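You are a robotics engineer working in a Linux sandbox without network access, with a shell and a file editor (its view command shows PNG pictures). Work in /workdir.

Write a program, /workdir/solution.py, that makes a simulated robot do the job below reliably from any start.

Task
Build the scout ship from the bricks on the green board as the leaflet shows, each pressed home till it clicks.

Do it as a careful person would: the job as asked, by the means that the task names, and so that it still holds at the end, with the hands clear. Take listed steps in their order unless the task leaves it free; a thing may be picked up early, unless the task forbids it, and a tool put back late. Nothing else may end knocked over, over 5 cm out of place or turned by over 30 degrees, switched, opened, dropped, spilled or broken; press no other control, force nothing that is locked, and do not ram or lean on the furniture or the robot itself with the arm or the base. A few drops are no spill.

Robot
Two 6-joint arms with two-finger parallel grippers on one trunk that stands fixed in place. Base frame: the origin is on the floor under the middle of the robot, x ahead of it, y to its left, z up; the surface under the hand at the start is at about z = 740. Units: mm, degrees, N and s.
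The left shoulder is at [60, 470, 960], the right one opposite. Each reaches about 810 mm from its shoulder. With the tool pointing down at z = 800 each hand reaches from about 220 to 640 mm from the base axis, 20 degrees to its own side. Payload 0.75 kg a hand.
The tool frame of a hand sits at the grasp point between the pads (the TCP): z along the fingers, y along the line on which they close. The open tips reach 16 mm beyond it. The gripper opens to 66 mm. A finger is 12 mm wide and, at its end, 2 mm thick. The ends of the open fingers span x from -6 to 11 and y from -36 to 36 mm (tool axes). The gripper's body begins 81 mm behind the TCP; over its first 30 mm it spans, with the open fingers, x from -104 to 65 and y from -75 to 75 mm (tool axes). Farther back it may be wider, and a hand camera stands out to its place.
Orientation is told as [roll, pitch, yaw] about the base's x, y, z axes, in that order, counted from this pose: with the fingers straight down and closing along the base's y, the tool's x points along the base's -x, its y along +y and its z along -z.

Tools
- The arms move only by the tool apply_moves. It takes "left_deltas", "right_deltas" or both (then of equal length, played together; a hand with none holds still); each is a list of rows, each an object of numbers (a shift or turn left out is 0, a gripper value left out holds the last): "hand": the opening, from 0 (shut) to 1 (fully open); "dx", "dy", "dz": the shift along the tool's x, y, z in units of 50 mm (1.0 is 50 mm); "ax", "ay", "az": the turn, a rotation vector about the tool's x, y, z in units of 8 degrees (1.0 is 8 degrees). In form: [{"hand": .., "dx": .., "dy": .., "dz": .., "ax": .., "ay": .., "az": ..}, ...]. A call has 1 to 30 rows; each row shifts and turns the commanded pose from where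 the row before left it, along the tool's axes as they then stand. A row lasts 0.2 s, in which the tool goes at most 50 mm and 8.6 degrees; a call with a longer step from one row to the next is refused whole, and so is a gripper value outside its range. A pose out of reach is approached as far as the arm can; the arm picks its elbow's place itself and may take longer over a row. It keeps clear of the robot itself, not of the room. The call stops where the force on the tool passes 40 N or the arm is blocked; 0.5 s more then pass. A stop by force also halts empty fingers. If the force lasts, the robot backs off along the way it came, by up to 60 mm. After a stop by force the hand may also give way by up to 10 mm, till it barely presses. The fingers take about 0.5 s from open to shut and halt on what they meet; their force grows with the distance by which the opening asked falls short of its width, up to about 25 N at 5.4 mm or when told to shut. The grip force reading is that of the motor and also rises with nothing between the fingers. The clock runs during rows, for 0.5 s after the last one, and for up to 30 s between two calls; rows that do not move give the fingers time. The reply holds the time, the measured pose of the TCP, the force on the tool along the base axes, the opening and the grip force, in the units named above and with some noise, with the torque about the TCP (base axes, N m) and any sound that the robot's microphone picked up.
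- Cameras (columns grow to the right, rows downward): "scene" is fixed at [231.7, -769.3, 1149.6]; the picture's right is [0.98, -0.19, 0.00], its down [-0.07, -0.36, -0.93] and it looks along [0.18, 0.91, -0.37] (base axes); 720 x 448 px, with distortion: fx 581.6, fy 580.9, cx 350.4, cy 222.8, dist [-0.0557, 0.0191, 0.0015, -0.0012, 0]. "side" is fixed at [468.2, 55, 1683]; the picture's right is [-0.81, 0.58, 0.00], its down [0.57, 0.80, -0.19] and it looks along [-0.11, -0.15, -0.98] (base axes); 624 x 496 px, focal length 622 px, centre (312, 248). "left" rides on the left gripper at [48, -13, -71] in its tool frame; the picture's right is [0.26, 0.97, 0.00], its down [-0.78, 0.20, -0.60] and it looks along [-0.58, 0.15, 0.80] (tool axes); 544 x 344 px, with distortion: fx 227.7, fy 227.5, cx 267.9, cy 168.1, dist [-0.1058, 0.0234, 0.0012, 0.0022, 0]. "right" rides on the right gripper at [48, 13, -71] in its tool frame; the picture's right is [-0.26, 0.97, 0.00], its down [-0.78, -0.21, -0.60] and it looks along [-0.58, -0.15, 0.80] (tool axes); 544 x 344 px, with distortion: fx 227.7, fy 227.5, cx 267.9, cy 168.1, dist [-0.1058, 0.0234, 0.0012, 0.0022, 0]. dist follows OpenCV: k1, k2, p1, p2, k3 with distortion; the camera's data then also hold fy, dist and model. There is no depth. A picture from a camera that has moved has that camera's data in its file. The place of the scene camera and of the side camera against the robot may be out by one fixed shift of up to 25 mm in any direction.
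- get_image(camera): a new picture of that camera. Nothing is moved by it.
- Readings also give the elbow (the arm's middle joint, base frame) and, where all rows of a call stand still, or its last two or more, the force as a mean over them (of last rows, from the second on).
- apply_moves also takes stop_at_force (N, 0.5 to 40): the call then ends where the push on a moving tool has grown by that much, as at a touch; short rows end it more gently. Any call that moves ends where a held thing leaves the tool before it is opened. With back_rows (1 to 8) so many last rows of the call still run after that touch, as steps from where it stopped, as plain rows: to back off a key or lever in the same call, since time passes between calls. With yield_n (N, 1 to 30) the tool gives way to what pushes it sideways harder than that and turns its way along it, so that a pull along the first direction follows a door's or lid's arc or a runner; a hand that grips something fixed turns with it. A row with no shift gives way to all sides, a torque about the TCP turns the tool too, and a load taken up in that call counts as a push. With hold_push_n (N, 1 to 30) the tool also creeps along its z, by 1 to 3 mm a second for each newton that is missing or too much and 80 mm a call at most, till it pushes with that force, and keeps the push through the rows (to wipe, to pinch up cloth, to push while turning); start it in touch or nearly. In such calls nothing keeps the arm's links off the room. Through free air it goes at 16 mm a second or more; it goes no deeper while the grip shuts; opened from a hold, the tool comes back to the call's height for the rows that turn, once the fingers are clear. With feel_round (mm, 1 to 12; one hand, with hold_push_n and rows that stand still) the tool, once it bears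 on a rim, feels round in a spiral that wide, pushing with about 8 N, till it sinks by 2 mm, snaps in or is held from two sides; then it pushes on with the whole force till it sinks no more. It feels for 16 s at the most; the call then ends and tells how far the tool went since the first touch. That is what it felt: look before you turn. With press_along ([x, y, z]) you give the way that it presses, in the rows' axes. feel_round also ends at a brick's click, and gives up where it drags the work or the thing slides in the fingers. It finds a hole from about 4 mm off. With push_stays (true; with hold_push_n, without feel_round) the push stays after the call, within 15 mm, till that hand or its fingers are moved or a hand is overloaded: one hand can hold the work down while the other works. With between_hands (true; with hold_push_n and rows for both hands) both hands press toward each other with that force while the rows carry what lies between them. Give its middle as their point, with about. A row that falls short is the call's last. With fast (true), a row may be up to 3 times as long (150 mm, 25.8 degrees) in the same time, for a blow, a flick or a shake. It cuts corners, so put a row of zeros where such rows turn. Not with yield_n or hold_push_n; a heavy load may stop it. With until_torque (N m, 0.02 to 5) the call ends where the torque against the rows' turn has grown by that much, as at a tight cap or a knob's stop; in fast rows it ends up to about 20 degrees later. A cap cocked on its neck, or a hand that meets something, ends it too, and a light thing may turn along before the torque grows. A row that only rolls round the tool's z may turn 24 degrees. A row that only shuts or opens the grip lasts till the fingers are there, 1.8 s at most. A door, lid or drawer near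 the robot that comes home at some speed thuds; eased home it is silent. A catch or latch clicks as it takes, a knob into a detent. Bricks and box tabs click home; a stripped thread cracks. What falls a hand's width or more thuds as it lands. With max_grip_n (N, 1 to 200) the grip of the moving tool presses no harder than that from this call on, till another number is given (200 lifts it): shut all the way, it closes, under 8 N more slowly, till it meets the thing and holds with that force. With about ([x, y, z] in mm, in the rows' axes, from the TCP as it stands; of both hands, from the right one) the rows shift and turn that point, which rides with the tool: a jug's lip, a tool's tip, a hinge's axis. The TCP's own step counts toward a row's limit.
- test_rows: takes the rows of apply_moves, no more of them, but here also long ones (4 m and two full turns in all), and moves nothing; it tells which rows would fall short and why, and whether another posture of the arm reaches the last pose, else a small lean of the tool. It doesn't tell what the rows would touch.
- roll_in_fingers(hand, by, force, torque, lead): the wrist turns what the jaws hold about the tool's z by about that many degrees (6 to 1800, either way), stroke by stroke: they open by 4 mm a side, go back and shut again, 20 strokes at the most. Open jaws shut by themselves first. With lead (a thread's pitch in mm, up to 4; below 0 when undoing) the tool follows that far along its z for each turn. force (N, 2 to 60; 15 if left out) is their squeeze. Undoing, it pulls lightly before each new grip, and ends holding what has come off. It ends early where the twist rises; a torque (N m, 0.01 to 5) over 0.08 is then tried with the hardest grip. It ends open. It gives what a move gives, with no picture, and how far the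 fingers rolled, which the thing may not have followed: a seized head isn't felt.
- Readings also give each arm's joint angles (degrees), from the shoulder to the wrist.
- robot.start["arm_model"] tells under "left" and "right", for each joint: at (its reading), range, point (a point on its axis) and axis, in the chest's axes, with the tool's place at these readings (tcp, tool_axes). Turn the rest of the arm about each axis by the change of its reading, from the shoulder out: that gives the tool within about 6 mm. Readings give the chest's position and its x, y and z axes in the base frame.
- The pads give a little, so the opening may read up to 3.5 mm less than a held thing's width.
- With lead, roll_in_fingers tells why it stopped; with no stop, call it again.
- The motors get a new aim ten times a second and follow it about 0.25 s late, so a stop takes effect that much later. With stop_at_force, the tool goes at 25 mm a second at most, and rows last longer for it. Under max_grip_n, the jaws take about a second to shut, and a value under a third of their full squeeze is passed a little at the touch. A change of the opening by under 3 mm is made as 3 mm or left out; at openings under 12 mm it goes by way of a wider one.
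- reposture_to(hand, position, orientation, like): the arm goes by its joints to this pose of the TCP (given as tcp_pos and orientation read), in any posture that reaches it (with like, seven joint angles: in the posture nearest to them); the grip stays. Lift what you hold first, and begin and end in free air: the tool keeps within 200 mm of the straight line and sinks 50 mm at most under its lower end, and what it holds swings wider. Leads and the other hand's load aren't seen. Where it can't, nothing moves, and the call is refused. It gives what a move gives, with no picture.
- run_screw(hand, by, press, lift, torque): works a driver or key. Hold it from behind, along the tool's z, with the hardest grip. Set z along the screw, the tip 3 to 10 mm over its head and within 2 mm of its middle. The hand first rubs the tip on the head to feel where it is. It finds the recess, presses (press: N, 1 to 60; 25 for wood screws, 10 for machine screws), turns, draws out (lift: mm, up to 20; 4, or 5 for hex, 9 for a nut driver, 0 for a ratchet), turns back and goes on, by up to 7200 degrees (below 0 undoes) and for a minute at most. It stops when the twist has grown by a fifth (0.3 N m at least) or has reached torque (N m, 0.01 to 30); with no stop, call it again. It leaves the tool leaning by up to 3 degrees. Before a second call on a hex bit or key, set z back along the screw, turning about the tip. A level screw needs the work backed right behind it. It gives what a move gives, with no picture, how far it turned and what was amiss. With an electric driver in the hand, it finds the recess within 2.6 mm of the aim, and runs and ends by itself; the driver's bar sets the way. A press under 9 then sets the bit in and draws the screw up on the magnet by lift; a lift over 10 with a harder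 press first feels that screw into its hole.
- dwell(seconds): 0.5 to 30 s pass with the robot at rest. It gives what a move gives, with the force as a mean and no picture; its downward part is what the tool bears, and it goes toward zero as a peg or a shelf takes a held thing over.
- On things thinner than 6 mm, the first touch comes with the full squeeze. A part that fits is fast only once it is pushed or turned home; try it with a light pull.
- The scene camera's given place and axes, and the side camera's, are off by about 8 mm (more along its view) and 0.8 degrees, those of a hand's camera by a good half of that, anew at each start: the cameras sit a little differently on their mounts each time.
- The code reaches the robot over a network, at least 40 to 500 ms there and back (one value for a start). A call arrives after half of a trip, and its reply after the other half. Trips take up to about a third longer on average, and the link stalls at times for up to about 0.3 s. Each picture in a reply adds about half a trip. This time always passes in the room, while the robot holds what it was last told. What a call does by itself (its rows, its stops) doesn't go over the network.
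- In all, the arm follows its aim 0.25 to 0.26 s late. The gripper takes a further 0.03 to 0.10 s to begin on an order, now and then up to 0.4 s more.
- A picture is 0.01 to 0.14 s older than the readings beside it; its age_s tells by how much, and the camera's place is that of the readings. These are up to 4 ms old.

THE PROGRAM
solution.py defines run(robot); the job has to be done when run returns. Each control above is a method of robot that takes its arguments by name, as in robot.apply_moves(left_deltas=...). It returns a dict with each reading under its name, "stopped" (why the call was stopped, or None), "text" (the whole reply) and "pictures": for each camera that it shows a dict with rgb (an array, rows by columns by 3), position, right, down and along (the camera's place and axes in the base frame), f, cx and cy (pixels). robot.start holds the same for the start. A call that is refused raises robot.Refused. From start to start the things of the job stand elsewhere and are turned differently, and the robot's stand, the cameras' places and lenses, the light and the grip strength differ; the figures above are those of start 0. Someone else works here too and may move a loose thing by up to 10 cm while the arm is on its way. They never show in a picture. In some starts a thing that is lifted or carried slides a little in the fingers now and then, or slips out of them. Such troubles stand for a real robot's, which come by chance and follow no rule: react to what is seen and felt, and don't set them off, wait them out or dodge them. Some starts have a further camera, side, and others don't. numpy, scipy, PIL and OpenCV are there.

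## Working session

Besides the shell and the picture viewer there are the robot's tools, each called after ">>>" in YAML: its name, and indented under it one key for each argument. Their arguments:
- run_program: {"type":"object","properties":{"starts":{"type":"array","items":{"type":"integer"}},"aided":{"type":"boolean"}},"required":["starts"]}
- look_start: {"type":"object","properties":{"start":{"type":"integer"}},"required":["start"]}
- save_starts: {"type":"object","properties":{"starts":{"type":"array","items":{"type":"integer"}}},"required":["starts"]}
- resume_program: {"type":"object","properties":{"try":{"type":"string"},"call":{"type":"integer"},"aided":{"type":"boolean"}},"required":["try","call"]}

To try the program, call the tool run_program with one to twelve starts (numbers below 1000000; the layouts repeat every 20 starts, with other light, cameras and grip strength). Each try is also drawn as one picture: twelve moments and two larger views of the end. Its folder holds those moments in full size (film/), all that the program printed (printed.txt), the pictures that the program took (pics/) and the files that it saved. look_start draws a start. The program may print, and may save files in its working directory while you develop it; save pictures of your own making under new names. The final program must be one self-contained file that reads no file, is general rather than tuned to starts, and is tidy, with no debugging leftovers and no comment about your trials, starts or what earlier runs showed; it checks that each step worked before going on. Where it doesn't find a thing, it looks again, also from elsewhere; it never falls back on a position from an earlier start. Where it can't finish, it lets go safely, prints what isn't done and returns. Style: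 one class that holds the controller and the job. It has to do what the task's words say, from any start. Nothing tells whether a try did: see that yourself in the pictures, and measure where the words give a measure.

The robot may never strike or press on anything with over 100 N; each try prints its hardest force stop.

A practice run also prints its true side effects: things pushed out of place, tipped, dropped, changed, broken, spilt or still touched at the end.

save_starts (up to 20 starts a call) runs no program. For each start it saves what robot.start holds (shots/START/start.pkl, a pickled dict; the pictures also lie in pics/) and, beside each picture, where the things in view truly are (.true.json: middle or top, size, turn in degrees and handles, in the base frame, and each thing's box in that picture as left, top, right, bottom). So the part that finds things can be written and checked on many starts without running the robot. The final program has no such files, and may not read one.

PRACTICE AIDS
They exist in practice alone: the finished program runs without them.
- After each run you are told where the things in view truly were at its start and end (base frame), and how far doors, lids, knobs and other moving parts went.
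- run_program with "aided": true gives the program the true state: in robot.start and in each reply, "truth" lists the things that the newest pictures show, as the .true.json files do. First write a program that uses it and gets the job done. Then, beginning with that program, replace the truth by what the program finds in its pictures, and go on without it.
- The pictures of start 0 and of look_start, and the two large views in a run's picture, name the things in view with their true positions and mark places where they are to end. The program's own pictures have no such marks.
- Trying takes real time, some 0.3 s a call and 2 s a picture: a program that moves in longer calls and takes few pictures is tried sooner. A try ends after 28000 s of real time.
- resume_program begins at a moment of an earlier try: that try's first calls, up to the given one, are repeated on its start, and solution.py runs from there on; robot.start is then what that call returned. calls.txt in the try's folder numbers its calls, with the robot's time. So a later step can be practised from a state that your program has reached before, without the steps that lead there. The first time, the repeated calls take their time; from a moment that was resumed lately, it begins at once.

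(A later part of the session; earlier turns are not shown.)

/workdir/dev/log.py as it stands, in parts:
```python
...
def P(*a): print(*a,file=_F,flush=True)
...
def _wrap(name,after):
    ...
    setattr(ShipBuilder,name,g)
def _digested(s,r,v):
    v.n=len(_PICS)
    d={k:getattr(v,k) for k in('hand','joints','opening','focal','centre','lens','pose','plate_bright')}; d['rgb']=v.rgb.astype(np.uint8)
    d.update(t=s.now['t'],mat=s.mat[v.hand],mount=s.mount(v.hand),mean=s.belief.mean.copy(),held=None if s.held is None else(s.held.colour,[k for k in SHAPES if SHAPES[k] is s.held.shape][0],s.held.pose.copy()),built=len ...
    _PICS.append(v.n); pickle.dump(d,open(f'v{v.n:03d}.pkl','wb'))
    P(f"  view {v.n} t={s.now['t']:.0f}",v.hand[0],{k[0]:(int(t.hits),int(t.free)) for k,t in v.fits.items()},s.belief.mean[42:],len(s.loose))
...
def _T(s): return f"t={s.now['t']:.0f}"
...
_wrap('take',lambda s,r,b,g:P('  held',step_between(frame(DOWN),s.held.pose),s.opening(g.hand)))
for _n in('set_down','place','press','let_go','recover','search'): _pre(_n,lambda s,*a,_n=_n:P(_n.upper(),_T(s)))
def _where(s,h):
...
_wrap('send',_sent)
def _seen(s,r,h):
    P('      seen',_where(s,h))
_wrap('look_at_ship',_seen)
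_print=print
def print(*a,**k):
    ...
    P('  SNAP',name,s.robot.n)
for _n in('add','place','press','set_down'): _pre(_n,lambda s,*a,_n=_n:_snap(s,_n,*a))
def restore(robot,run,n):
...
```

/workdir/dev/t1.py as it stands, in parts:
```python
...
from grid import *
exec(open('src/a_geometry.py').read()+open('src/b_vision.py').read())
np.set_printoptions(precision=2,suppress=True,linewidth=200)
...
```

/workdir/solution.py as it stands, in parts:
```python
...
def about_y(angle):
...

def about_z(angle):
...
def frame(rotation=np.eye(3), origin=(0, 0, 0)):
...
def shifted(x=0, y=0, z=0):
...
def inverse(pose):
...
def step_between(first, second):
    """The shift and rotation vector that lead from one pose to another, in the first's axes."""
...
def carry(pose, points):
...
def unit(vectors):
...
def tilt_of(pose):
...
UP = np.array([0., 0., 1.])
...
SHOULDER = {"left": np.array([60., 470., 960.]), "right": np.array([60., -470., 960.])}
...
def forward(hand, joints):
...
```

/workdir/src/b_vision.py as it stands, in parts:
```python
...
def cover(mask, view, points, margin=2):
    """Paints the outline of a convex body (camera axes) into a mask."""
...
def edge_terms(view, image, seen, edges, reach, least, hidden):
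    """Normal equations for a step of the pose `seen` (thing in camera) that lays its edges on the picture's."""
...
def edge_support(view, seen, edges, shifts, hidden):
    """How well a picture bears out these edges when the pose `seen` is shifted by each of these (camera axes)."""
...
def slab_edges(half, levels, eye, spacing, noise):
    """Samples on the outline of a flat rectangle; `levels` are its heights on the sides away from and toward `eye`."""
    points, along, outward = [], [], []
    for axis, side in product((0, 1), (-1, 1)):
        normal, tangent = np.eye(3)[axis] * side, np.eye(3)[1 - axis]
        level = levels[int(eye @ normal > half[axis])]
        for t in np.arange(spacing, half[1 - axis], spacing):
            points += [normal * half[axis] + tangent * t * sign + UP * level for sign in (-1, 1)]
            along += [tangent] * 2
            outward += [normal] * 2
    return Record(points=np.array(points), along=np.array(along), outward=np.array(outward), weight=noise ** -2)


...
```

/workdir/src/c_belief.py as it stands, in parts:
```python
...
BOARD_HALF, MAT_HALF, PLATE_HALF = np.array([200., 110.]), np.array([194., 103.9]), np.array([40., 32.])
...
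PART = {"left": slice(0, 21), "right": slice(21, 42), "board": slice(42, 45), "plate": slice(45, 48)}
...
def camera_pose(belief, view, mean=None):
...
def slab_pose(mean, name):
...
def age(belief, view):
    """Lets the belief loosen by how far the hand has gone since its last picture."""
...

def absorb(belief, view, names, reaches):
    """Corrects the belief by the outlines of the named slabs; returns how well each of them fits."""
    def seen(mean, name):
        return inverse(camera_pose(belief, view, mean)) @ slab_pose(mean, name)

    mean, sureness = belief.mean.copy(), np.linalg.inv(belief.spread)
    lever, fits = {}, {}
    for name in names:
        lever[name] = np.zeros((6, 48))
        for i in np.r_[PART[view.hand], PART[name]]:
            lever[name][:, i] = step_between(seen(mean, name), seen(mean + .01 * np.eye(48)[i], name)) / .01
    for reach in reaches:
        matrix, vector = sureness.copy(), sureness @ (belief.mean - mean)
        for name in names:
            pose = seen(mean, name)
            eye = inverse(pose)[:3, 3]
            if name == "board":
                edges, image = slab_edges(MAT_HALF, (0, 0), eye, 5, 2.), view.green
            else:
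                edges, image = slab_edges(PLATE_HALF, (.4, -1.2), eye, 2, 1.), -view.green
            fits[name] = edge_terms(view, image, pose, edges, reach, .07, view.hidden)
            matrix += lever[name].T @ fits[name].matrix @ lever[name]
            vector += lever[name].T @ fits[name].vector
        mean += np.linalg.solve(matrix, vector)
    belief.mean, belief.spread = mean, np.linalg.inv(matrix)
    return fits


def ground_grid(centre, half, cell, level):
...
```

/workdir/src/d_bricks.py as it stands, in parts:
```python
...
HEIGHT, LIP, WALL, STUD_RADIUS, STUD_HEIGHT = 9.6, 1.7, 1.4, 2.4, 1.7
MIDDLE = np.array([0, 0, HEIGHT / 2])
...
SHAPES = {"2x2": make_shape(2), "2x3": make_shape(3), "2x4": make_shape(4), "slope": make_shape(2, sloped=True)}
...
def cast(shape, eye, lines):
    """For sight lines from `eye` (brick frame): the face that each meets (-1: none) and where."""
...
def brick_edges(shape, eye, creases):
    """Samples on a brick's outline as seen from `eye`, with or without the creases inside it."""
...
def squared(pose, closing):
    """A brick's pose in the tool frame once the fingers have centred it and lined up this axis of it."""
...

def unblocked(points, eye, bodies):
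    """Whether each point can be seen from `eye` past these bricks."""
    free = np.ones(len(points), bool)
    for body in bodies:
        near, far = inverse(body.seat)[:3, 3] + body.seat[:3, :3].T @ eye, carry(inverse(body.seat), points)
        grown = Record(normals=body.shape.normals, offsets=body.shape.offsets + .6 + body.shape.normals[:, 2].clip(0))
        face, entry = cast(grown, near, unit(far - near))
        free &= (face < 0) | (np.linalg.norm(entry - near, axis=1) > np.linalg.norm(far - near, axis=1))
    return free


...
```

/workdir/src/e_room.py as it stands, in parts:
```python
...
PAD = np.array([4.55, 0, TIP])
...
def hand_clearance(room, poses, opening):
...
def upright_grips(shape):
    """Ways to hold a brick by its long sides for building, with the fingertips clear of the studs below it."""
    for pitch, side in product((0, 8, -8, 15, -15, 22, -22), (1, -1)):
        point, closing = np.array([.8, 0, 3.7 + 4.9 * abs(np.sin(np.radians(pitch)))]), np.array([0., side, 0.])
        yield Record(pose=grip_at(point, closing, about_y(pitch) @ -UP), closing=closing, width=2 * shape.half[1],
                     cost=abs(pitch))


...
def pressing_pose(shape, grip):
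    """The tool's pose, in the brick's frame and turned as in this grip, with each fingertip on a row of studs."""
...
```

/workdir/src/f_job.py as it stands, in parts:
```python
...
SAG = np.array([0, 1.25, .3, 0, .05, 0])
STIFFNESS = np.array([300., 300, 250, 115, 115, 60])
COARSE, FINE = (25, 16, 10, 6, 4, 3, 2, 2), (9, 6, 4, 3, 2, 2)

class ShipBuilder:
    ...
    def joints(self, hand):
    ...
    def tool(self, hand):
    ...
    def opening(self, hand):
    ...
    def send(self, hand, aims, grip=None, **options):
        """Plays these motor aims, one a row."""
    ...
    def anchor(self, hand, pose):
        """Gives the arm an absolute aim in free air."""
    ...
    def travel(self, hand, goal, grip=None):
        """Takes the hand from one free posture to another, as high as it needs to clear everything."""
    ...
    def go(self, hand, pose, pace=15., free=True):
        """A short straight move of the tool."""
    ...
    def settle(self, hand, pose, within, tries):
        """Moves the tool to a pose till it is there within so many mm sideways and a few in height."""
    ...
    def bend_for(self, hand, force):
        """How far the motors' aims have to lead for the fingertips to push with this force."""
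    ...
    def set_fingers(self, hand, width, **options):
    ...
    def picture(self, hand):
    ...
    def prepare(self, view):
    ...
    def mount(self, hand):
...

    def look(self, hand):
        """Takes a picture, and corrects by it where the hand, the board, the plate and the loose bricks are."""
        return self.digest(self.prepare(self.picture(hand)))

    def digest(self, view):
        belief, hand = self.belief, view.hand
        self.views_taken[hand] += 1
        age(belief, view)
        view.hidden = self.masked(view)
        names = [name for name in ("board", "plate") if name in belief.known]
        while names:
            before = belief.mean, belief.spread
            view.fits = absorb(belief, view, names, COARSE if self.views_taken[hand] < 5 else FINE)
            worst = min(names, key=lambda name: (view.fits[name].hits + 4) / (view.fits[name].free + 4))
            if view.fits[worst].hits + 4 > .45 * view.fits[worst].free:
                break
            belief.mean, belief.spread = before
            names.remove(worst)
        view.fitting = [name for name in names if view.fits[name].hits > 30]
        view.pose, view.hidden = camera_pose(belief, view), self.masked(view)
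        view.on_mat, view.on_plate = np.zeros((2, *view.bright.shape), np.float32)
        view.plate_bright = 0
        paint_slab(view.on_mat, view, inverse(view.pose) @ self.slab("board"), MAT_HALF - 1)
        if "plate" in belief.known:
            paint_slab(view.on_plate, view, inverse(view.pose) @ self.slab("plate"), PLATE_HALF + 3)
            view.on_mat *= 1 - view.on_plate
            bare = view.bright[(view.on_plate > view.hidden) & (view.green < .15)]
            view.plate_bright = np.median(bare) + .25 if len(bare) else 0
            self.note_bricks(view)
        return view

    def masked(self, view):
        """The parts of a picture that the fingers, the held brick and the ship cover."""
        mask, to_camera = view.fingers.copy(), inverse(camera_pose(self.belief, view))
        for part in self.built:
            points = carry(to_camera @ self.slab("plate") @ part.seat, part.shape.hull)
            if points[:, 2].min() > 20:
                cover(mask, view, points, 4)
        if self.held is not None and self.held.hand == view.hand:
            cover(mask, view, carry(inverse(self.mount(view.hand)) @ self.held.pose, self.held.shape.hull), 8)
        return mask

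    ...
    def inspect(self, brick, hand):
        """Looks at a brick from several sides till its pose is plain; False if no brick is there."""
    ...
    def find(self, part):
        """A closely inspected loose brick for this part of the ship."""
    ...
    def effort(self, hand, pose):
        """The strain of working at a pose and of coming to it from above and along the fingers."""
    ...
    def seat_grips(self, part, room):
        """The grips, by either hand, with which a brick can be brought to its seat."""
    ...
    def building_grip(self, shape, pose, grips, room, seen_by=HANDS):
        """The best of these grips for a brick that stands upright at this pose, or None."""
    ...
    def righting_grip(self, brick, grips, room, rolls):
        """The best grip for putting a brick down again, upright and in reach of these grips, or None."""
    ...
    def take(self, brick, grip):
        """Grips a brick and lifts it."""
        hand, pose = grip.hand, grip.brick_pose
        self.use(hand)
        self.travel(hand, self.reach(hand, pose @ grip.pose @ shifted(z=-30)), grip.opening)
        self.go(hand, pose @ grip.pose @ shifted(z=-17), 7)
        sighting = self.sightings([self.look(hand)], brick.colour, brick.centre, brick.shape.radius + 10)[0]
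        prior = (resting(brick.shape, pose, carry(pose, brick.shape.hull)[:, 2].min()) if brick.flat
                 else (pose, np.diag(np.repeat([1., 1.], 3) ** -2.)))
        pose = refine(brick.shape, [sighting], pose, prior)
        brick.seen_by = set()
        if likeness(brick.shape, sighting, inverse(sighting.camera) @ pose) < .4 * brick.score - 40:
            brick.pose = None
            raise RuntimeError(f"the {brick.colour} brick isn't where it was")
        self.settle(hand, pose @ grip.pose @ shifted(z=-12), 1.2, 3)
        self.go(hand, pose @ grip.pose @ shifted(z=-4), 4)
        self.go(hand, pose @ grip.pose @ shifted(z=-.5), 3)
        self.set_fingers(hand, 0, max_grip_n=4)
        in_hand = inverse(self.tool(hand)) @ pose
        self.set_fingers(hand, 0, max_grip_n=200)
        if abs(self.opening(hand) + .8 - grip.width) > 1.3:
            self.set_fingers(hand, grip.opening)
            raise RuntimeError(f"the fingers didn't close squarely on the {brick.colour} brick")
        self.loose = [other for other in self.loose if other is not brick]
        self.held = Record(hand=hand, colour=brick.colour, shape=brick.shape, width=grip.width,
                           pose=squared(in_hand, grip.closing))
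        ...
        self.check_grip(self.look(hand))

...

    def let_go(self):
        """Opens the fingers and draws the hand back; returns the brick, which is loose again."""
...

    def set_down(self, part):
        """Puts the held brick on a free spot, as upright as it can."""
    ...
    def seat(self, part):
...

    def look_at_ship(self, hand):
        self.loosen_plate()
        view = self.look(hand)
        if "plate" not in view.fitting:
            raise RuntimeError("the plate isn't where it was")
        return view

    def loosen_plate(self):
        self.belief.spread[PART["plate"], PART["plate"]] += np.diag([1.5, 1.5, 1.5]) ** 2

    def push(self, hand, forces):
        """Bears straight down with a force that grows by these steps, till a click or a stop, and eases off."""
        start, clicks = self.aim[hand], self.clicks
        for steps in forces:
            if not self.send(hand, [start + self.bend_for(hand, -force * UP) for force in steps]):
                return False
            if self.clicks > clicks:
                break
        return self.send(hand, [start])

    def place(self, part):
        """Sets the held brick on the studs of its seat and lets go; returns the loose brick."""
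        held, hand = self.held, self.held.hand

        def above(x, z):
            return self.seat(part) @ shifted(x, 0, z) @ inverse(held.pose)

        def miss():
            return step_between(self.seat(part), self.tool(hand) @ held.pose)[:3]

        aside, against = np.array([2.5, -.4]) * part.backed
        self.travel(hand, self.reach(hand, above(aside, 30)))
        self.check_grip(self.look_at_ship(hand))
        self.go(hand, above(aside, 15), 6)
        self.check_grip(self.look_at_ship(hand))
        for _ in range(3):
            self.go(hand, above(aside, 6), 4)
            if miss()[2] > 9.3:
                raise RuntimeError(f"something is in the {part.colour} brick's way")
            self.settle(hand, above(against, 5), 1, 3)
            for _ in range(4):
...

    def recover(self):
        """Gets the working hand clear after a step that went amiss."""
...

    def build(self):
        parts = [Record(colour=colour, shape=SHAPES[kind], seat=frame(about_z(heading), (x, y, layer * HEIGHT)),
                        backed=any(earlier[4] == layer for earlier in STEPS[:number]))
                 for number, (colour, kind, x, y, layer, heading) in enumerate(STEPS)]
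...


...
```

```bash
cd /workdir && python3 - <<'E'
p='src/d_bricks.py'; s=open(p).read()
i=s.index('def unblocked(')
s=s[:i]+'''def unblocked(points, eye, parts):
    """Whether each point can be seen from `eye` past these parts of the ship."""
    free = np.ones(len(points), bool)
    for part in parts:
        near, far = carry(inverse(part.seat), eye), carry(inverse(part.seat), points)
        face, entry = cast(Record(normals=part.shape.normals, offsets=part.shape.offsets - .2), near, unit(far - near))
        free &= (face < 0) | (np.linalg.norm(entry - near, axis=1) > np.linalg.norm(far - near, axis=1))
    return free


def joined(*pieces):
    return Record(**{name: np.concatenate([vars(piece)[name] for piece in pieces]) for name in vars(pieces[0])})


def ship_edges(parts, eye):
    """Samples on the edges of the ship (plate frame); those that can't be seen from `eye` have no weight."""
    pieces = []
    for part in parts:
        edges, axes = brick_edges(part.shape, carry(inverse(part.seat), eye), True), part.seat[:3, :3]
        points = carry(part.seat, edges.points)
        pieces.append(Record(points=points, along=edges.along @ axes.T, outward=edges.outward @ axes.T,
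                             weight=.5 * edges.weight * unblocked(points, eye, parts)))
    return joined(*pieces)


def stud_arcs(shape, eye):
    """Samples on the sides that the studs turn toward `eye`."""
    spokes = np.array([about_z(angle) @ unit(eye * [1, 1, 0]) for angle in (-40, 0, 40)] * len(shape.studs))
    centres = np.repeat(np.c_[shape.studs, np.full(len(shape.studs), HEIGHT + STUD_HEIGHT / 2)], 3, 0)
    return Record(points=centres + STUD_RADIUS * spokes, along=np.cross(UP, spokes), outward=spokes,
                  weight=np.full(len(spokes), 1.5 * (eye[2] > HEIGHT)))


def fit_held(shape, view, mount, pose):
    """The pose in the tool frame of a brick between the fingers; it is expected at `pose`, but may have slid."""
    middle, to_camera, spread = carry(pose, MIDDLE), inverse(mount), np.array([1., 1., 1.])

    def slid(x, z, pitch):
        return frame(about_y(pitch), middle + [x, 0, z]) @ shifted(*-middle) @ pose

    def edges_at(place):
        edges = brick_edges(shape, carry(inverse(place), mount[:3, 3]), True)
        edges.weight = np.where(np.abs(edges.along @ place[1, :3]) > .9, 2., .5)
        return edges

    slides = np.array(list(product(np.arange(-8, 8.1, .5), [0], np.arange(-3, 7.1, 1))))
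    options = []
    for pitch in range(-42, 43, 6):
        place = slid(0, 0, pitch)
        edges = joined(edges_at(place), stud_arcs(shape, carry(inverse(place), mount[:3, 3])))
        score = (edge_support(view, to_camera @ place, edges, slides @ mount[:3, :3], view.fingers)
                 - np.log1p(np.square(slides).sum(1)) - 2 * np.log1p((pitch / 2) ** 2))
        options.append((score.max(), *slides[score.argmax(), ::2], pitch))
    score, *slide = max(options)
    state = np.array(slide, float)
    expected = state * (np.abs(state) > 1.6)
    for reach in (2, 2, 1.5, 1.5):
        place = slid(*state)
        terms = edge_terms(view, view.tones, to_camera @ place, edges_at(place), reach, 8, view.fingers)
        lever = np.array([step_between(place, slid(*state + .01 * step)) for step in np.eye(3)]).T / .01
        state += np.linalg.solve(lever.T @ terms.matrix @ lever + np.diag(spread ** -2),
                                 lever.T @ terms.vector + (expected - state) / spread ** 2)
    return slid(*state), score
'''
open(p,'w').write(s)

p='src/b_vision.py'; s=open(p).read()
s=s.replace("outward=np.array(outward), weight=noise ** -2)","outward=np.array(outward),\n                  weight=np.full(len(points), noise ** -2))")
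open(p,'w').write(s)

p='src/c_belief.py'; s=open(p).read()
s=s.replace('''def absorb(belief, view, names, reaches):
    """Corrects the belief by the outlines of the named slabs; returns how well each of them fits."""''','''def plate_edges(eye):
    return slab_edges(PLATE_HALF, (.4, -1.2), eye, 2, 1.)


def plate_shift(belief, view, ship):
    """The shift and turn, of a few mm and degrees, by which a picture shows the plate to have been nudged."""
    to_camera, plate = inverse(camera_pose(belief, view)), slab_pose(belief.mean, "plate")
    eye = inverse(to_camera @ plate)[:3, 3]
    marks = [(plate_edges(eye), view.hidden)] + ([(ship_edges(ship, eye), view.handful)] if ship else [])
    shifts, options = ground_grid((0, 0), (7, 7), .5, 0.).reshape(-1, 3), []
    for angle in np.arange(-9, 9.1, 1.5):
        seen = to_camera @ plate @ frame(about_z(angle))
        score = sum(edge_support(view, seen, edges, shifts @ to_camera[:3, :3].T, hidden) for edges, hidden in marks)
        score -= .5 * np.log1p(np.square(shifts).sum(1) + angle ** 2)
        options.append((score.max(), *shifts[score.argmax(), :2], angle))
    return np.array(max(options)[1:])


def absorb(belief, view, names, reaches, ship):
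    """Corrects the belief by the edges of the named slabs and the ship; returns how well each slab fits."""''')
s=s.replace('''                edges, image = slab_edges(PLATE_HALF, (.4, -1.2), eye, 2, 1.), -view.green
            fits[name] = edge_terms(view, image, pose, edges, reach, .07, view.hidden)
            matrix += lever[name].T @ fits[name].matrix @ lever[name]
            vector += lever[name].T @ fits[name].vector
''','''                edges, image = plate_edges(eye), -view.green
            fits[name] = edge_terms(view, image, pose, edges, reach, .07, view.hidden)
            terms = [fits[name]]
            if name == "plate" and ship and reach <= 3:
                terms.append(edge_terms(view, view.tones, pose, ship_edges(ship, eye), reach, 10, view.handful))
            matrix += lever[name].T @ sum(t.matrix for t in terms) @ lever[name]
            vector += lever[name].T @ sum(t.vector for t in terms)
''')
open(p,'w').write(s)

p='src/e_room.py'; s=open(p).read()
s=s.replace("np.array([.8, 0, 3.7 + 4.9 *","np.array([.8, 0, 4.1 + 4.6 *")
open(p,'w').write(s)

p='src/f_job.py'; s=open(p).read()
s=s.replace("STIFFNESS = np.array([300., 300,","STIFFNESS = np.array([50., 300,")
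s=s.replace('''COARSE, FINE =''','''SEEKING = ((0, 0), (.8, 0), (-.8, 0), (0, .7), (0, -.7), (1.6, 0), (-1.6, 0), (.8, .7), (-.8, -.7), (0, 0))
SEEKING_BACKED = ((-.6, 0), (-.8, .7), (-1, -.7), (-1.8, 0), (-1, 1.3), (-1, -1.3), (.6, 0), (-.6, 0))
COARSE, FINE =''')
s=s.replace('''    def look(self, hand):
        """Takes a picture, and corrects by it where the hand, the board, the plate and the loose bricks are."""
        return self.digest(self.prepare(self.picture(hand)))

    def digest(self, view):
        belief, hand = self.belief, view.hand
        self.views_taken[hand] += 1
        age(belief, view)
        view.hidden = self.masked(view)
''','''    def look(self, hand, nudged=False):
        """Takes a picture, and corrects by it where the hand, the board, the plate and the loose bricks are."""
        return self.digest(self.prepare(self.picture(hand)), nudged)

    def digest(self, view, nudged=False):
        belief, hand = self.belief, view.hand
        self.views_taken[hand] += 1
        age(belief, view)
        view.handful = view.fingers.copy()
        if self.held is not None and self.held.hand == hand:
            cover(view.handful, view, carry(inverse(self.mount(hand)) @ self.held.pose, self.held.shape.hull), 5)
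        view.hidden = self.masked(view)
        if nudged:
            belief.mean[PART["plate"]] += plate_shift(belief, view, self.built)
            belief.spread[PART["plate"], PART["plate"]] += np.eye(3)
            view.hidden = self.masked(view)
''')
s=s.replace("COARSE if self.views_taken[hand] < 5 else FINE)","COARSE if self.views_taken[hand] < 5 else FINE, self.built)")
s=s.replace("mask, to_camera = view.fingers.copy(), inverse","mask, to_camera = view.handful.copy(), inverse")
s=s.replace('''        if self.held is not None and self.held.hand == view.hand:
            cover(mask, view, carry(inverse(self.mount(view.hand)) @ self.held.pose, self.held.shape.hull), 8)
''','')
a=s.index("        self.settle(hand, pose @ grip.pose @ shifted(z=-12), 1.2, 3)"); b=s.index("    def let_go(self)")
s=s[:a]+'''        self.close_on(brick, pose, grip)

    def close_on(self, brick, pose, grip):
        hand = grip.hand
        self.settle(hand, pose @ grip.pose @ shifted(z=-12), 1.2, 3)
        self.go(hand, pose @ grip.pose @ shifted(z=-4), 4)
        self.go(hand, pose @ grip.pose @ shifted(z=-.5), 3)
        self.set_fingers(hand, 0, max_grip_n=4)
        in_hand = inverse(self.tool(hand)) @ pose
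        self.set_fingers(hand, 0, max_grip_n=200)
        if abs(self.opening(hand) + .8 - grip.width) > 1.3:
            self.set_fingers(hand, grip.opening)
            raise RuntimeError(f"the fingers didn't close squarely on the {brick.colour} brick")
        self.loose = [other for other in self.loose if other is not brick]
        self.held = Record(hand=hand, colour=brick.colour, shape=brick.shape, width=grip.width,
                           pose=squared(in_hand, grip.closing))
        self.held.expected = self.held.pose
        self.go(hand, shifted(z=30) @ self.tool(hand), 10)
        self.check_grip(self.look(hand))

    def check_grip(self, view):
        """Measures how the brick sits between the fingers."""
        held = self.held
        if self.opening(held.hand) < held.width - 4:
            raise RuntimeError(f"the {held.colour} brick slipped out of the fingers")
        held.pose, held.score = fit_held(held.shape, view, self.mount(held.hand), held.expected)

'''+s[b:]
a=s.index("    def look_at_ship(self, hand)"); b=s.index("    def recover(self)")
s=s[:a]+'''    def look_at_ship(self, hand):
        view = self.look(hand, True)
        if "plate" not in view.fitting:
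            raise RuntimeError("the plate isn't where it was")
        return view

    def over_seat(self, part, x, y, z):
        """The tool's pose that holds the brick so far from its seat."""
        return self.seat(part) @ shifted(x, y, z) @ inverse(self.held.pose)

    def off_seat(self, part):
        return (inverse(self.seat(part)) @ self.tool(self.held.hand) @ self.held.pose)[:3, 3]

    def hover(self, part):
        """Brings the held brick over its seat, a little short of the neighbour behind it."""
        hand, aside = self.held.hand, 2.5 * part.backed
        for height in (30, 14):
            goal = self.over_seat(part, aside, 0, height)
            if self.effort(hand, self.over_seat(part, 0, 0, 0)) == np.inf or hand_clearance(
                    self.room(), [self.over_seat(part, 0, 0, 0)], self.held.width + 2) < -1.5:
                raise RuntimeError(f"the {part.colour} brick can't be built in as it sits in the fingers")
            if height == 30:
                self.travel(hand, self.reach(hand, goal))
            else:
                self.go(hand, goal, 6)
            self.check_grip(self.look_at_ship(hand))
        self.go(hand, self.over_seat(part, aside, 0, 6), 4)
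        if self.off_seat(part)[2] > 9.5:
            raise RuntimeError(f"something is in the {part.colour} brick's way")

    def land(self, part):
        """Lowers the held brick onto the studs, and learns from the touch how deep it sits in the fingers."""
        held, hand = self.held, self.held.hand
        for depth in (.7, 2.7, 4.7):
            self.go(hand, self.over_seat(part, 1.5 * part.backed, 0, -depth), 2, False)
            if self.off_seat(part)[2] > 1.5 - depth and self.now[hand + "_contact_force"][2] > 3:
                break
        sight = unit(carry(held.pose, MIDDLE) - self.mount(hand)[:3, 3])
        slip = np.clip((STUD_HEIGHT - self.off_seat(part)[2]) / (self.tool(hand)[2, :3] @ sight), -4, 4)
        held.pose = shifted(*slip * sight * [1, 0, 1]) @ held.pose

    def slide(self, part, place, lead):
        """Slides the held brick over the studs to a place near its seat, by a sideways push that grows till it moves."""
        hand = self.held.hand
        outward = unit((self.tool(hand)[:3, 3] - SHOULDER[hand]) * [1, 1, 0])
        axes, force = np.array([outward, np.cross(UP, outward)]), np.zeros(2)
        aim = self.reach(hand, self.over_seat(part, *place, STUD_HEIGHT)) + lead
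        for _ in range(12):
            miss = axes @ self.seat(part)[:3, :2] @ (place - self.off_seat(part)[:2])
            if np.linalg.norm(miss) < .3:
                break
            force = np.where(force * miss < 0, .3 * force, force) + [.9, .4] * miss / max(np.linalg.norm(miss), .6)
            if np.abs(force / [8, 3.6]).max() > 1 or not self.send(hand, [aim + self.bend_for(hand, force @ axes)]):
                break
        return aim

    def push(self, hand, aim, most):
        """Bears straight down from this aim, harder and harder up to so many N or a click, and eases off.

        Returns how far the fingertips sank.
        """
        clicks, level, force = self.clicks, carry(self.tool(hand), PAD)[2], 10
        for _ in range(8):
            if not self.send(hand, [aim + self.bend_for(hand, -share * force * UP) for share in (.9, 1, 1)]):
                return 0
            sunk, missing = level - carry(self.tool(hand), PAD)[2], most - self.now[hand + "_contact_force"][2]
            if self.clicks > clicks or missing < 1.5 or sunk > 3.5:
                break
            force += min(missing, 8)
        self.send(hand, [aim + self.bend_for(hand, -.4 * force * UP), aim])
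        return sunk

    def seek(self, part):
        """Feels for the studs with the held brick, pressing at each place, till it clicks."""
        hand, clicks = self.held.hand, self.clicks
        self.land(part)
        lead = self.aim[hand] - self.reach(hand, self.over_seat(part, *self.off_seat(part)[:2], STUD_HEIGHT))
        for place in SEEKING_BACKED if part.backed else SEEKING:
            aim = self.slide(part, np.array(place), lead)
            sunk = self.push(hand, aim, min(38, 13 + 3.4 * part.studs))
            if self.clicks > clicks or self.now["stopped"] or sunk > 1.3:
                return
            self.look(hand, True)

    def press(self, part, hand, grip):
        """Presses on the studs of a brick that lies on its seat."""
        pose = pressing_pose(part.shape, grip)
        self.set_fingers(hand, 6)
        self.go(hand, self.seat(part) @ shifted(z=7) @ pose, 5)
        self.settle(hand, self.seat(part) @ shifted(z=5) @ pose, 1.2, 3)
        self.go(hand, self.seat(part) @ pose, 2, False)
        self.push(hand, self.aim[hand], 44)
        self.go(hand, self.seat(part) @ shifted(z=25) @ pose, 8, False)
        self.anchor(hand, forward(hand, self.joints(hand)))

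    def build_in(self, part, grip):
        """Clicks the held brick home on its seat and lets go; returns whether it clicked."""
        self.hover(part)
        clicks = self.clicks
        try:
            self.seek(part)
        finally:
            brick = self.let_go()
        if self.clicks == clicks:
            self.look_at_ship(grip.hand)
            self.press(part, grip.hand, grip.pose)
        if self.clicks == clicks:
            self.set_fingers(grip.hand, grip.width + 9)
            self.close_on(brick, self.seat(part) @ shifted(z=STUD_HEIGHT), grip)
            return False
        self.loose = [other for other in self.loose if other is not brick]
        self.built.append(part)
        self.look_at_ship(grip.hand)
        return True

    def fetch(self, part):
        """Takes up a brick for this part; returns the grip if the brick can be built in with it, else None."""
        while True:
            brick = self.find(part)
            room = self.room(brick)
            grips = self.seat_grips(part, room)
            if not grips:
                raise RuntimeError(f"no hand reaches the {part.colour} brick's seat")
            grip = None
            if brick.flat and tilt_of(brick.pose) < 10:
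                grip = self.building_grip(part.shape, brick.pose, grips, room, brick.seen_by)
            direct = grip is not None
            for rolls in ((0,), (8, -8, 16, -16)):
                grip = grip or self.righting_grip(brick, grips, room, rolls)
            if grip is None:
                brick.seen_by = set()
                raise RuntimeError("it can't be gripped where it lies")
            if grip.hand in brick.seen_by:
                self.take(brick, grip)
                return grip if direct else None
            if not self.inspect(brick, grip.hand):
                raise RuntimeError("it isn't where it was")

    def add(self, part):
        """Builds one brick in, starting over wherever something goes amiss."""
        for _ in range(12):
            try:
                if self.held is not None:
                    self.set_down(part)
                grip = self.fetch(part)
                if grip is not None and any(self.build_in(part, grip) for _ in range(3)):
                    return
            except (RuntimeError, self.robot.Refused) as trouble:
                print(f"{part.colour} brick: {trouble}")
                self.recover()
                if any(part is other for other in self.built):
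                    return
        raise RuntimeError(f"the {part.colour} brick could not be built in")

'''+s[b:]
s=s.replace('''                        backed=any(''','''                        studs=2 * round(SHAPES[kind].half[0] / 4), backed=any(''')
open(p,'w').write(s)

p='dev/log.py'; s=open(p).read()
s=s.replace("def _digested(s,r,v):","def _digested(s,r,v,*a):")
s=s.replace("for _n in('set_down','place','press','let_go','recover','search')","for _n in('set_down','hover','land','press','let_go','recover','search')")
s=s.replace("for _n in('add','place','press','set_down')","for _n in('add','build_in','set_down')")
s=s.replace('''def _seen(s,r,h):
    P('      seen',_where(s,h))
_wrap('look_at_ship',_seen)''','''def _seen(s,r,h,n=False):
    if n: P('      seen',_where(s,h))
_wrap('look',_seen)
_wrap('check_grip',lambda s,r,v:P('  grip',v.n,round(s.held.score),np.r_[(carry(s.held.pose,MIDDLE)-carry(s.held.expected,MIDDLE))[::2],step_between(s.held.expected,s.held.pose)[4]],s.opening(s.held.hand)))
_wrap('land',lambda s,r,p:P('  landed',s.off_seat(p),'inhand',(carry(s.held.pose,MIDDLE)-carry(s.held.expected,MIDDLE))[::2],s.now[s.held.hand+'_contact_force']))
_wrap('slide',lambda s,r,p,pl,l:P('  slid',_T(s),pl,s.off_seat(p),s.now[s.held.hand+'_contact_force']))
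_wrap('push',lambda s,r,h,a,m:P('  pushed',_T(s),round(r,2),_where(s,h),'clicks',s.clicks))''')
open(p,'w').write(s)
E
cat src/*.py dev/log.py > solution.py; python3 -c "import ast;ast.parse(open('solution.py').read())"; mkdir -p /tmp/t && cd /tmp/t && python3 -c "exec(open('/workdir/solution.py').read())"
```

```text
(no output)
```

>>> run_program:
  starts: [0,18]

```text
start 0: the program ran to its end; ended at 296 s after 252 calls; force stops 1, the hardest at 40 N; side effects: none; picture: runs/024_start0/film.png
truly, at the start (base frame, mm): grey base plate middle [361.0, -111.0, 750.0], turned 82.0 degrees; white two-by-four brick middle [393.0, -221.0, 754.0], turned 28.0 degrees; yellow two-by-two brick middle [310.0, 10.0, 748.0], turned 104.0 degrees; orange two-by-two sloped brick middle [352.0, -30.0, 754.0], turned -169.0 degrees; blue two-by-two sloped brick middle [415.0, 157.0, 746.0], turned 103.0 degrees; blue two-by-two sloped brick middle [389.0, -29.0, 754.0], turned 103.0 degrees; white two-by-three brick middle [400.0, 8.0, 754.0], turned -159.0 degrees; black two-by-two sloped brick middle [445.0, -225.0, 754.0], turned 122.0 degrees; red two-by-two sloped brick middle [467.0, -61.0, 754.0], turned 83.0 degrees; purple two-by-two brick middle [356.0, 41.0, 754.0], turned -86.0 degrees; building board middle [430.0, -110.0, 744.0], turned -90.0 degrees; scout ship leaflet middle [708.0, -94.0, 873.0], turned -92.0 degrees
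truly, at the end (base frame, mm): grey base plate middle [359.0, -116.0, 750.0], turned 83.0 degrees; white two-by-four brick middle [357.0, -132.0, 757.0], turned 83.0 degrees; yellow two-by-two brick middle [360.0, -109.0, 757.0], turned 83.0 degrees; orange two-by-two sloped brick middle [362.0, -93.0, 757.0], turned 83.0 degrees; blue two-by-two sloped brick middle [415.0, 157.0, 746.0], turned 103.0 degrees; blue two-by-two sloped brick middle [341.0, -130.0, 757.0], turned 172.0 degrees; white two-by-three brick middle [400.0, 8.0, 754.0], turned -159.0 degrees; black two-by-two sloped brick middle [445.0, -225.0, 754.0], turned 122.0 degrees; red two-by-two sloped brick middle [467.0, -61.0, 754.0], turned 83.0 degrees; building board middle [430.0, -110.0, 744.0], turned -90.0 degrees; purple two-by-two brick middle [356.0, 40.0, 754.0], turned -86.0 degrees
blue brick: no hand reaches the blue brick's seat
blue brick: no hand reaches the blue brick's seat
blue brick: no hand reaches the blue brick's seat
blue brick: no hand reaches the blue brick's seat
blue brick: no hand reaches the blue brick's seat
blue brick: no hand reaches the blue brick's seat
blue brick: no hand reaches the blue brick's seat
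blue brick: no hand reaches the blue brick's seat
blue brick: no hand reaches the blue brick's seat
blue brick: no hand reaches the blue brick's seat
blue brick: no hand reaches the blue brick's seat
blue brick: no hand reaches the blue brick's seat
the blue brick could not be built in
4 of 8 bricks are built in

start 18: the program ran to its end; ended at 358 s after 203 calls; force stops 1, the hardest at 40 N; side effects: none; picture: runs/024_start18/film.png
truly, at the start (base frame, mm): grey base plate middle [341.0, -37.0, 750.0], turned -14.0 degrees; white two-by-four brick middle [358.0, -217.0, 754.0], turned -91.0 degrees; yellow two-by-two brick middle [302.0, 144.0, 746.0], turned 110.0 degrees; orange two-by-two sloped brick middle [442.0, -155.0, 754.0], turned -28.0 degrees; blue two-by-two sloped brick middle [427.0, 139.0, 746.0], turned 12.0 degrees; blue two-by-two sloped brick middle [330.0, -127.0, 754.0], turned 52.0 degrees; white two-by-three brick middle [302.0, -182.0, 754.0], turned -25.0 degrees; black two-by-two sloped brick middle [409.0, -5.0, 754.0], turned 95.0 degrees; red two-by-two sloped brick middle [394.0, -189.0, 754.0], turned 24.0 degrees; building board middle [380.0, -110.0, 744.0], turned -90.0 degrees; scout ship leaflet middle [657.0, -133.0, 873.0], turned -103.0 degrees; purple two-by-two brick middle [306.0, 40.0, 754.0], turned -86.0 degrees
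truly, at the end (base frame, mm): grey base plate middle [341.0, -38.0, 750.0], turned -14.0 degrees; white two-by-four brick middle [357.0, -42.0, 757.0], turned -14.0 degrees; yellow two-by-two brick middle [334.0, -36.0, 757.0], turned -104.0 degrees; orange two-by-two sloped brick middle [318.0, -32.0, 757.0], turned 166.0 degrees; blue two-by-two sloped brick middle [427.0, 139.0, 746.0], turned 12.0 degrees; blue two-by-two sloped brick middle [330.0, -127.0, 754.0], turned 52.0 degrees; white two-by-three brick middle [302.0, -182.0, 754.0], turned -25.0 degrees; black two-by-two sloped brick middle [409.0, -6.0, 754.0], turned 95.0 degrees; red two-by-two sloped brick middle [394.0, -189.0, 754.0], turned 24.0 degrees; building board middle [380.0, -110.0, 744.0], turned -90.0 degrees; purple two-by-two brick middle [306.0, 40.0, 754.0], turned -86.0 degrees
blue brick: no hand reaches the blue brick's seat
blue brick: no hand reaches the blue brick's seat
blue brick: no hand reaches the blue brick's seat
blue brick: no hand reaches the blue brick's seat
blue brick: no hand reaches the blue brick's seat
blue brick: no hand reaches the blue brick's seat
blue brick: no hand reaches the blue brick's seat
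blue brick: no hand reaches the blue brick's seat
blue brick: no hand reaches the blue brick's seat
blue brick: no hand reaches the blue brick's seat
blue brick: no hand reaches the blue brick's seat
blue brick: no hand reaches the blue brick's seat
the blue brick could not be built in
3 of 8 bricks are built in
```

```bash
cd /workdir && for r in 024_start0 024_start18; do grep -v "^  view\|^      t=\|SNAP\|^PRINT" runs/$r/o.txt | cut -c1-150 | grep -v "^RECOVER\|^HOVER\|^LAND"; done
```

```text
===== white [-16.   0.   0.] t=48
  fit white [ 392.48 -219.57  752.94] (65, 325, True, 0, 28)
TAKE t=53 white right cost 0 open 30 tooltilt 0 q [ 38.  32. 104.  -1.  42.   7.] want [ -5.35   0.   -20.1    0.     0.     0.  ]
  grip 16 24 [0.49 0.1  0.31] 14.7
  held [ -4.73  -0.   -19.33  -0.    -0.03   0.  ] 14.7
      seen [-1.72  2.64 27.9   0.24 -0.01  0.32]
  grip 17 32 [ 0.57 -0.49  0.69] 14.7
      seen [ 0.63 -0.52 14.21 -0.08 -0.07 -0.03]
  grip 18 32 [ 0.61 -0.58  0.62] 14.7
  landed [-0.01 -1.47  1.7 ] inhand [ 0.68 -0.73] [-1.0, -1.4, 7.8]
  slid t=81 [0 0] [0.2  0.19 0.96] [4.6, 2.7, 11.5]
    t=88 ['heard: click', 'stopped in row 3 (right hand): the force on the tool passed its limit at 40 N (the readings are from after the stop); the c
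  pushed t=88 0 [ 0.06  0.21 -0.49 -0.39 -0.35  0.32] clicks 1
LET_GO t=88
      seen [ 5.42 -2.93 24.06]
===== yellow [8. 0. 0.] t=90
  fit yellow [311.12  12.15 747.36] (13, 204, False, 29, 12)
  fit yellow [310.92  11.96 747.62] (48, 201, False, 28, 12)
TAKE t=102 yellow right cost 24 open 30 tooltilt 24 q [ 71.  45.  83. -31.  41.  76.] want [ -4.18   0.   -20.79   0.    -4.42   0.  ]
  grip 24 26 [-0.17  0.07  0.78] 14.8
  held [ -5.07  -0.   -20.83  -0.    -3.79  -0.  ] 14.8
SET_DOWN t=119
  grip 25 26 [0.   0.05 0.96] 14.8
LET_GO t=125
  fit yellow [ 438.15 -106.86  753.06] (110, 201, True, 0, 50)
TAKE t=132 yellow right cost 0 open 30 tooltilt 0 q [45. 49. 71. -1. 59. -9.] want [ -5.35   0.   -20.1    0.     0.     0.  ]
  grip 29 29 [0.04 0.28 0.13] 14.8
  held [ -6.23   0.   -20.3    0.     0.43  -0.  ] 14.8
      seen [ 5.25  0.88 30.87 -0.55 -0.29  0.32]
  grip 30 30 [0.2  0.21 1.04] 14.8
      seen [ 2.3  -1.46 15.21  0.01  0.04 -0.26]
  grip 31 31 [0.13 0.12 0.66] 14.8
  landed [ 2.7  -0.36  1.7 ] inhand [ 0.23 -0.12] [0.9, -0.4, 7.9]
  slid t=159 [-0.6  0. ] [-1.31 -0.71  1.02] [-0.1, -1.0, 7.6]
    t=160 ['heard: click']
  pushed t=161 1.3 [-1.23 -0.38 -0.17 -0.01 -0.14  0.2 ] clicks 2
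LET_GO t=161
      seen [ 1.12  2.14 15.34]
===== orange [24.  0.  0.] t=163
  fit orange [350.8  -28.22 753.08] (82, 154, True, 0, -170)
  fit blue [387.76 -27.15 752.88] (101, 216, True, 0, 103)
TAKE t=169 orange right cost 0 open 30 tooltilt 0 q [  58.   48.   72.   -1.   58. -135.] want [ -5.35   0.   -20.1    0.     0.     0.  ]
  grip 36 29 [-0.83 -0.31 -0.78] 15.1
  held [ -4.81  -0.   -17.42  -0.    -0.88   0.  ] 15.1
      seen [ 3.64  0.01 31.58 -0.14 -0.26 -0.2 ]
  grip 37 28 [-0.63 -0.76 -0.13] 15.1
      seen [ 3.35 -0.98 13.92 -0.08 -0.13 -0.15]
  grip 38 28 [-0.42 -0.46  0.57] 15.1
  landed [ 3.56 -0.79  1.7 ] inhand [-0.9   0.54] [0.3, -1.0, 12.2]
  slid t=199 [-0.6  0. ] [-1.67  0.33  0.71] [-3.0, -4.1, 8.5]
  pushed t=203 1.02 [-1.61  0.48  0.03  0.05 -0.33 -0.2 ] clicks 2
      seen [-0.28 -0.02  0.19  0.06 -0.32 -0.42]
  slid t=213 [-0.8  0.7] [-1.96  1.38  0.2 ] [-2.5, -2.5, 7.5]
    t=216 ['heard: click']
  pushed t=217 0.3 [-1.85  1.3   0.2   0.17 -0.33 -0.02] clicks 3
LET_GO t=217
      seen [-1.49  0.8  14.83]
===== blue [-16.  16.   0.] t=219
  fit blue [387.61 -27.53 752.99] (79, 217, True, 0, 103)
  fit white [398.75   9.09 753.1 ] (106, 322, True, 0, -159)
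TAKE t=224 blue right cost 0 open 30 tooltilt 0 q [ 55.  54.  60.  -1.  64. -51.] want [ -5.35   0.   -20.1    0.     0.     0.  ]
  grip 44 28 [0.83 0.29 0.24] 14.7
  held [ -6.07  -0.   -20.25  -0.     0.03   0.  ] 14.7
      seen [ 1.56 -1.97 32.75 -0.6   0.11  0.02]
  grip 45 27 [ 0.86  1.87 -0.47] 14.7
      seen [ 2.06 -1.59 14.34 -0.45 -0.1  -0.15]
  grip 46 27 [0.87 2.2  0.26] 14.7
  landed [ 0.8 -0.8  1.7] inhand [1.45 0.91] [-4.2, -3.2, 8.3]
  slid t=256 [-0.6  0. ] [-0.97  0.65  0.93] [-2.2, -2.0, 8.0]
    t=257 ['heard: click']
  pushed t=258 1.12 [-0.98  0.61  0.01 -0.02  0.06 -0.49] clicks 4
LET_GO t=258
      seen [ 0.88 -1.46 18.49]
===== blue [-16. -16.   0.] t=260
  fit blue [414.44 157.25 744.75] (80, 246, True, 0, 103)
===== white [-16.   0.   0.] t=62
  fit white [ 307.55 -178.48  752.64] (130, 245, True, 0, 155)
  fit white [ 442.7  -240.97  753.  ] (128, 481, True, 0, 85)
TAKE t=102 white right cost 0 open 30 tooltilt 0 q [ 33.  36.  97.  -3.  48. -51.] want [ -5.35   0.   -20.1    0.     0.     0.  ]
  grip 21 32 [ 0.15 -0.36  0.53] 14.8
  held [ -5.74  -0.   -19.27  -0.     0.53  -0.  ] 14.8
      seen [ 2.69  3.04 26.69  0.48 -0.15 -0.11]
  grip 22 24 [ 0.22 -0.41 -0.22] 14.8
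      seen [-0.55 -2.07 15.1  -0.36  0.07  0.01]
  grip 23 26 [ 0.25 -0.58 -0.2 ] 14.8
  landed [-0.43 -2.1   1.7 ] inhand [-0.01 -0.06] [-1.2, -1.5, 8.0]
  slid t=147 [0 0] [0.29 0.83 1.28] [-2.7, -4.3, 9.6]
    t=155 ['heard: click', 'stopped in row 3 (right hand): the force on the tool passed its limit at 40 N (the readings are from after the stop); the 
  pushed t=155 0 [ 0.33  1.09 -1.51 -0.34  0.25  0.09] clicks 1
LET_GO t=155
      seen [-0.66 -5.19 26.57]
===== yellow [8. 0. 0.] t=158
  fit yellow [305.77 144.81 744.56] (94, 192, True, 0, 22)
TAKE t=171 yellow left cost 6 open 30 tooltilt 0 q [-52.  32. 106.   0.  43. -79.] want [ -5.35   0.   -20.1    0.     0.     0.  ]
  grip 28 31 [-0.34  0.63 -0.05] 14.4
  held [ -5.1    0.   -19.3    0.    -0.02   0.  ] 14.4
      seen [ 5.53 -0.85 25.23 -0.29 -0.35  0.12]
  grip 29 28 [ 0.36  1.05 -0.3 ] 14.4
      seen [ 4.36 -0.19 11.69 -0.29 -0.59  0.07]
  grip 30 27 [ 0.41  0.9  -0.42] 14.4
  landed [1.15 2.39 1.7 ] inhand [-0.   1.7] [-0.7, 0.3, 12.0]
  slid t=221 [-0.6  0. ] [-1.39 -0.69  1.43] [2.3, 1.6, 7.3]
    t=223 ['heard: click']
  pushed t=224 1.43 [-1.26 -0.63  0.    0.39  0.48 -0.2 ] clicks 2
LET_GO t=224
      seen [ 2.79 -1.88 13.8 ]
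===== orange [24.  0.  0.] t=227
  fit orange [ 446.57 -153.14  752.99] (111, 177, True, 0, -29)
TAKE t=241 orange right cost 0 open 30 tooltilt 0 q [40. 44. 80. -3. 56. 69.] want [ -5.35   0.   -20.1    0.     0.     0.  ]
  grip 35 28 [ 0.8   0.05 -0.54] 14.4
  held [ -6.79  -0.   -19.67  -0.    -0.32  -0.  ] 14.4
      seen [ 1.16 -0.16 29.18  0.26  0.35 -0.11]
  grip 36 26 [ 1.62  0.29 -1.1 ] 14.4
      seen [-0.4  -1.65 15.7  -0.18  0.44  0.  ]
  grip 37 24 [ 1.64  0.35 -0.61] 14.4
  landed [ 2.81 -1.35  1.7 ] inhand [0.09 3.65] [-3.0, -3.4, 9.0]
  slid t=283 [-0.6  0. ] [ 0.23 -1.38  1.24] [-3.7, 5.0, 9.1]
  pushed t=294 3.52 [ 0.58  0.5  -3.   -0.32  0.09  0.21] clicks 2
LET_GO t=294
      seen [ 1.28  0.58 17.91]
PRESS t=297
    t=311 ['heard: click']
  pushed t=313 3.12 None clicks 3
      seen None
===== blue [-16.  16.   0.] t=316
  fit blue [ 334.49 -124.01  752.94] (71, 223, True, 0, 53)
```

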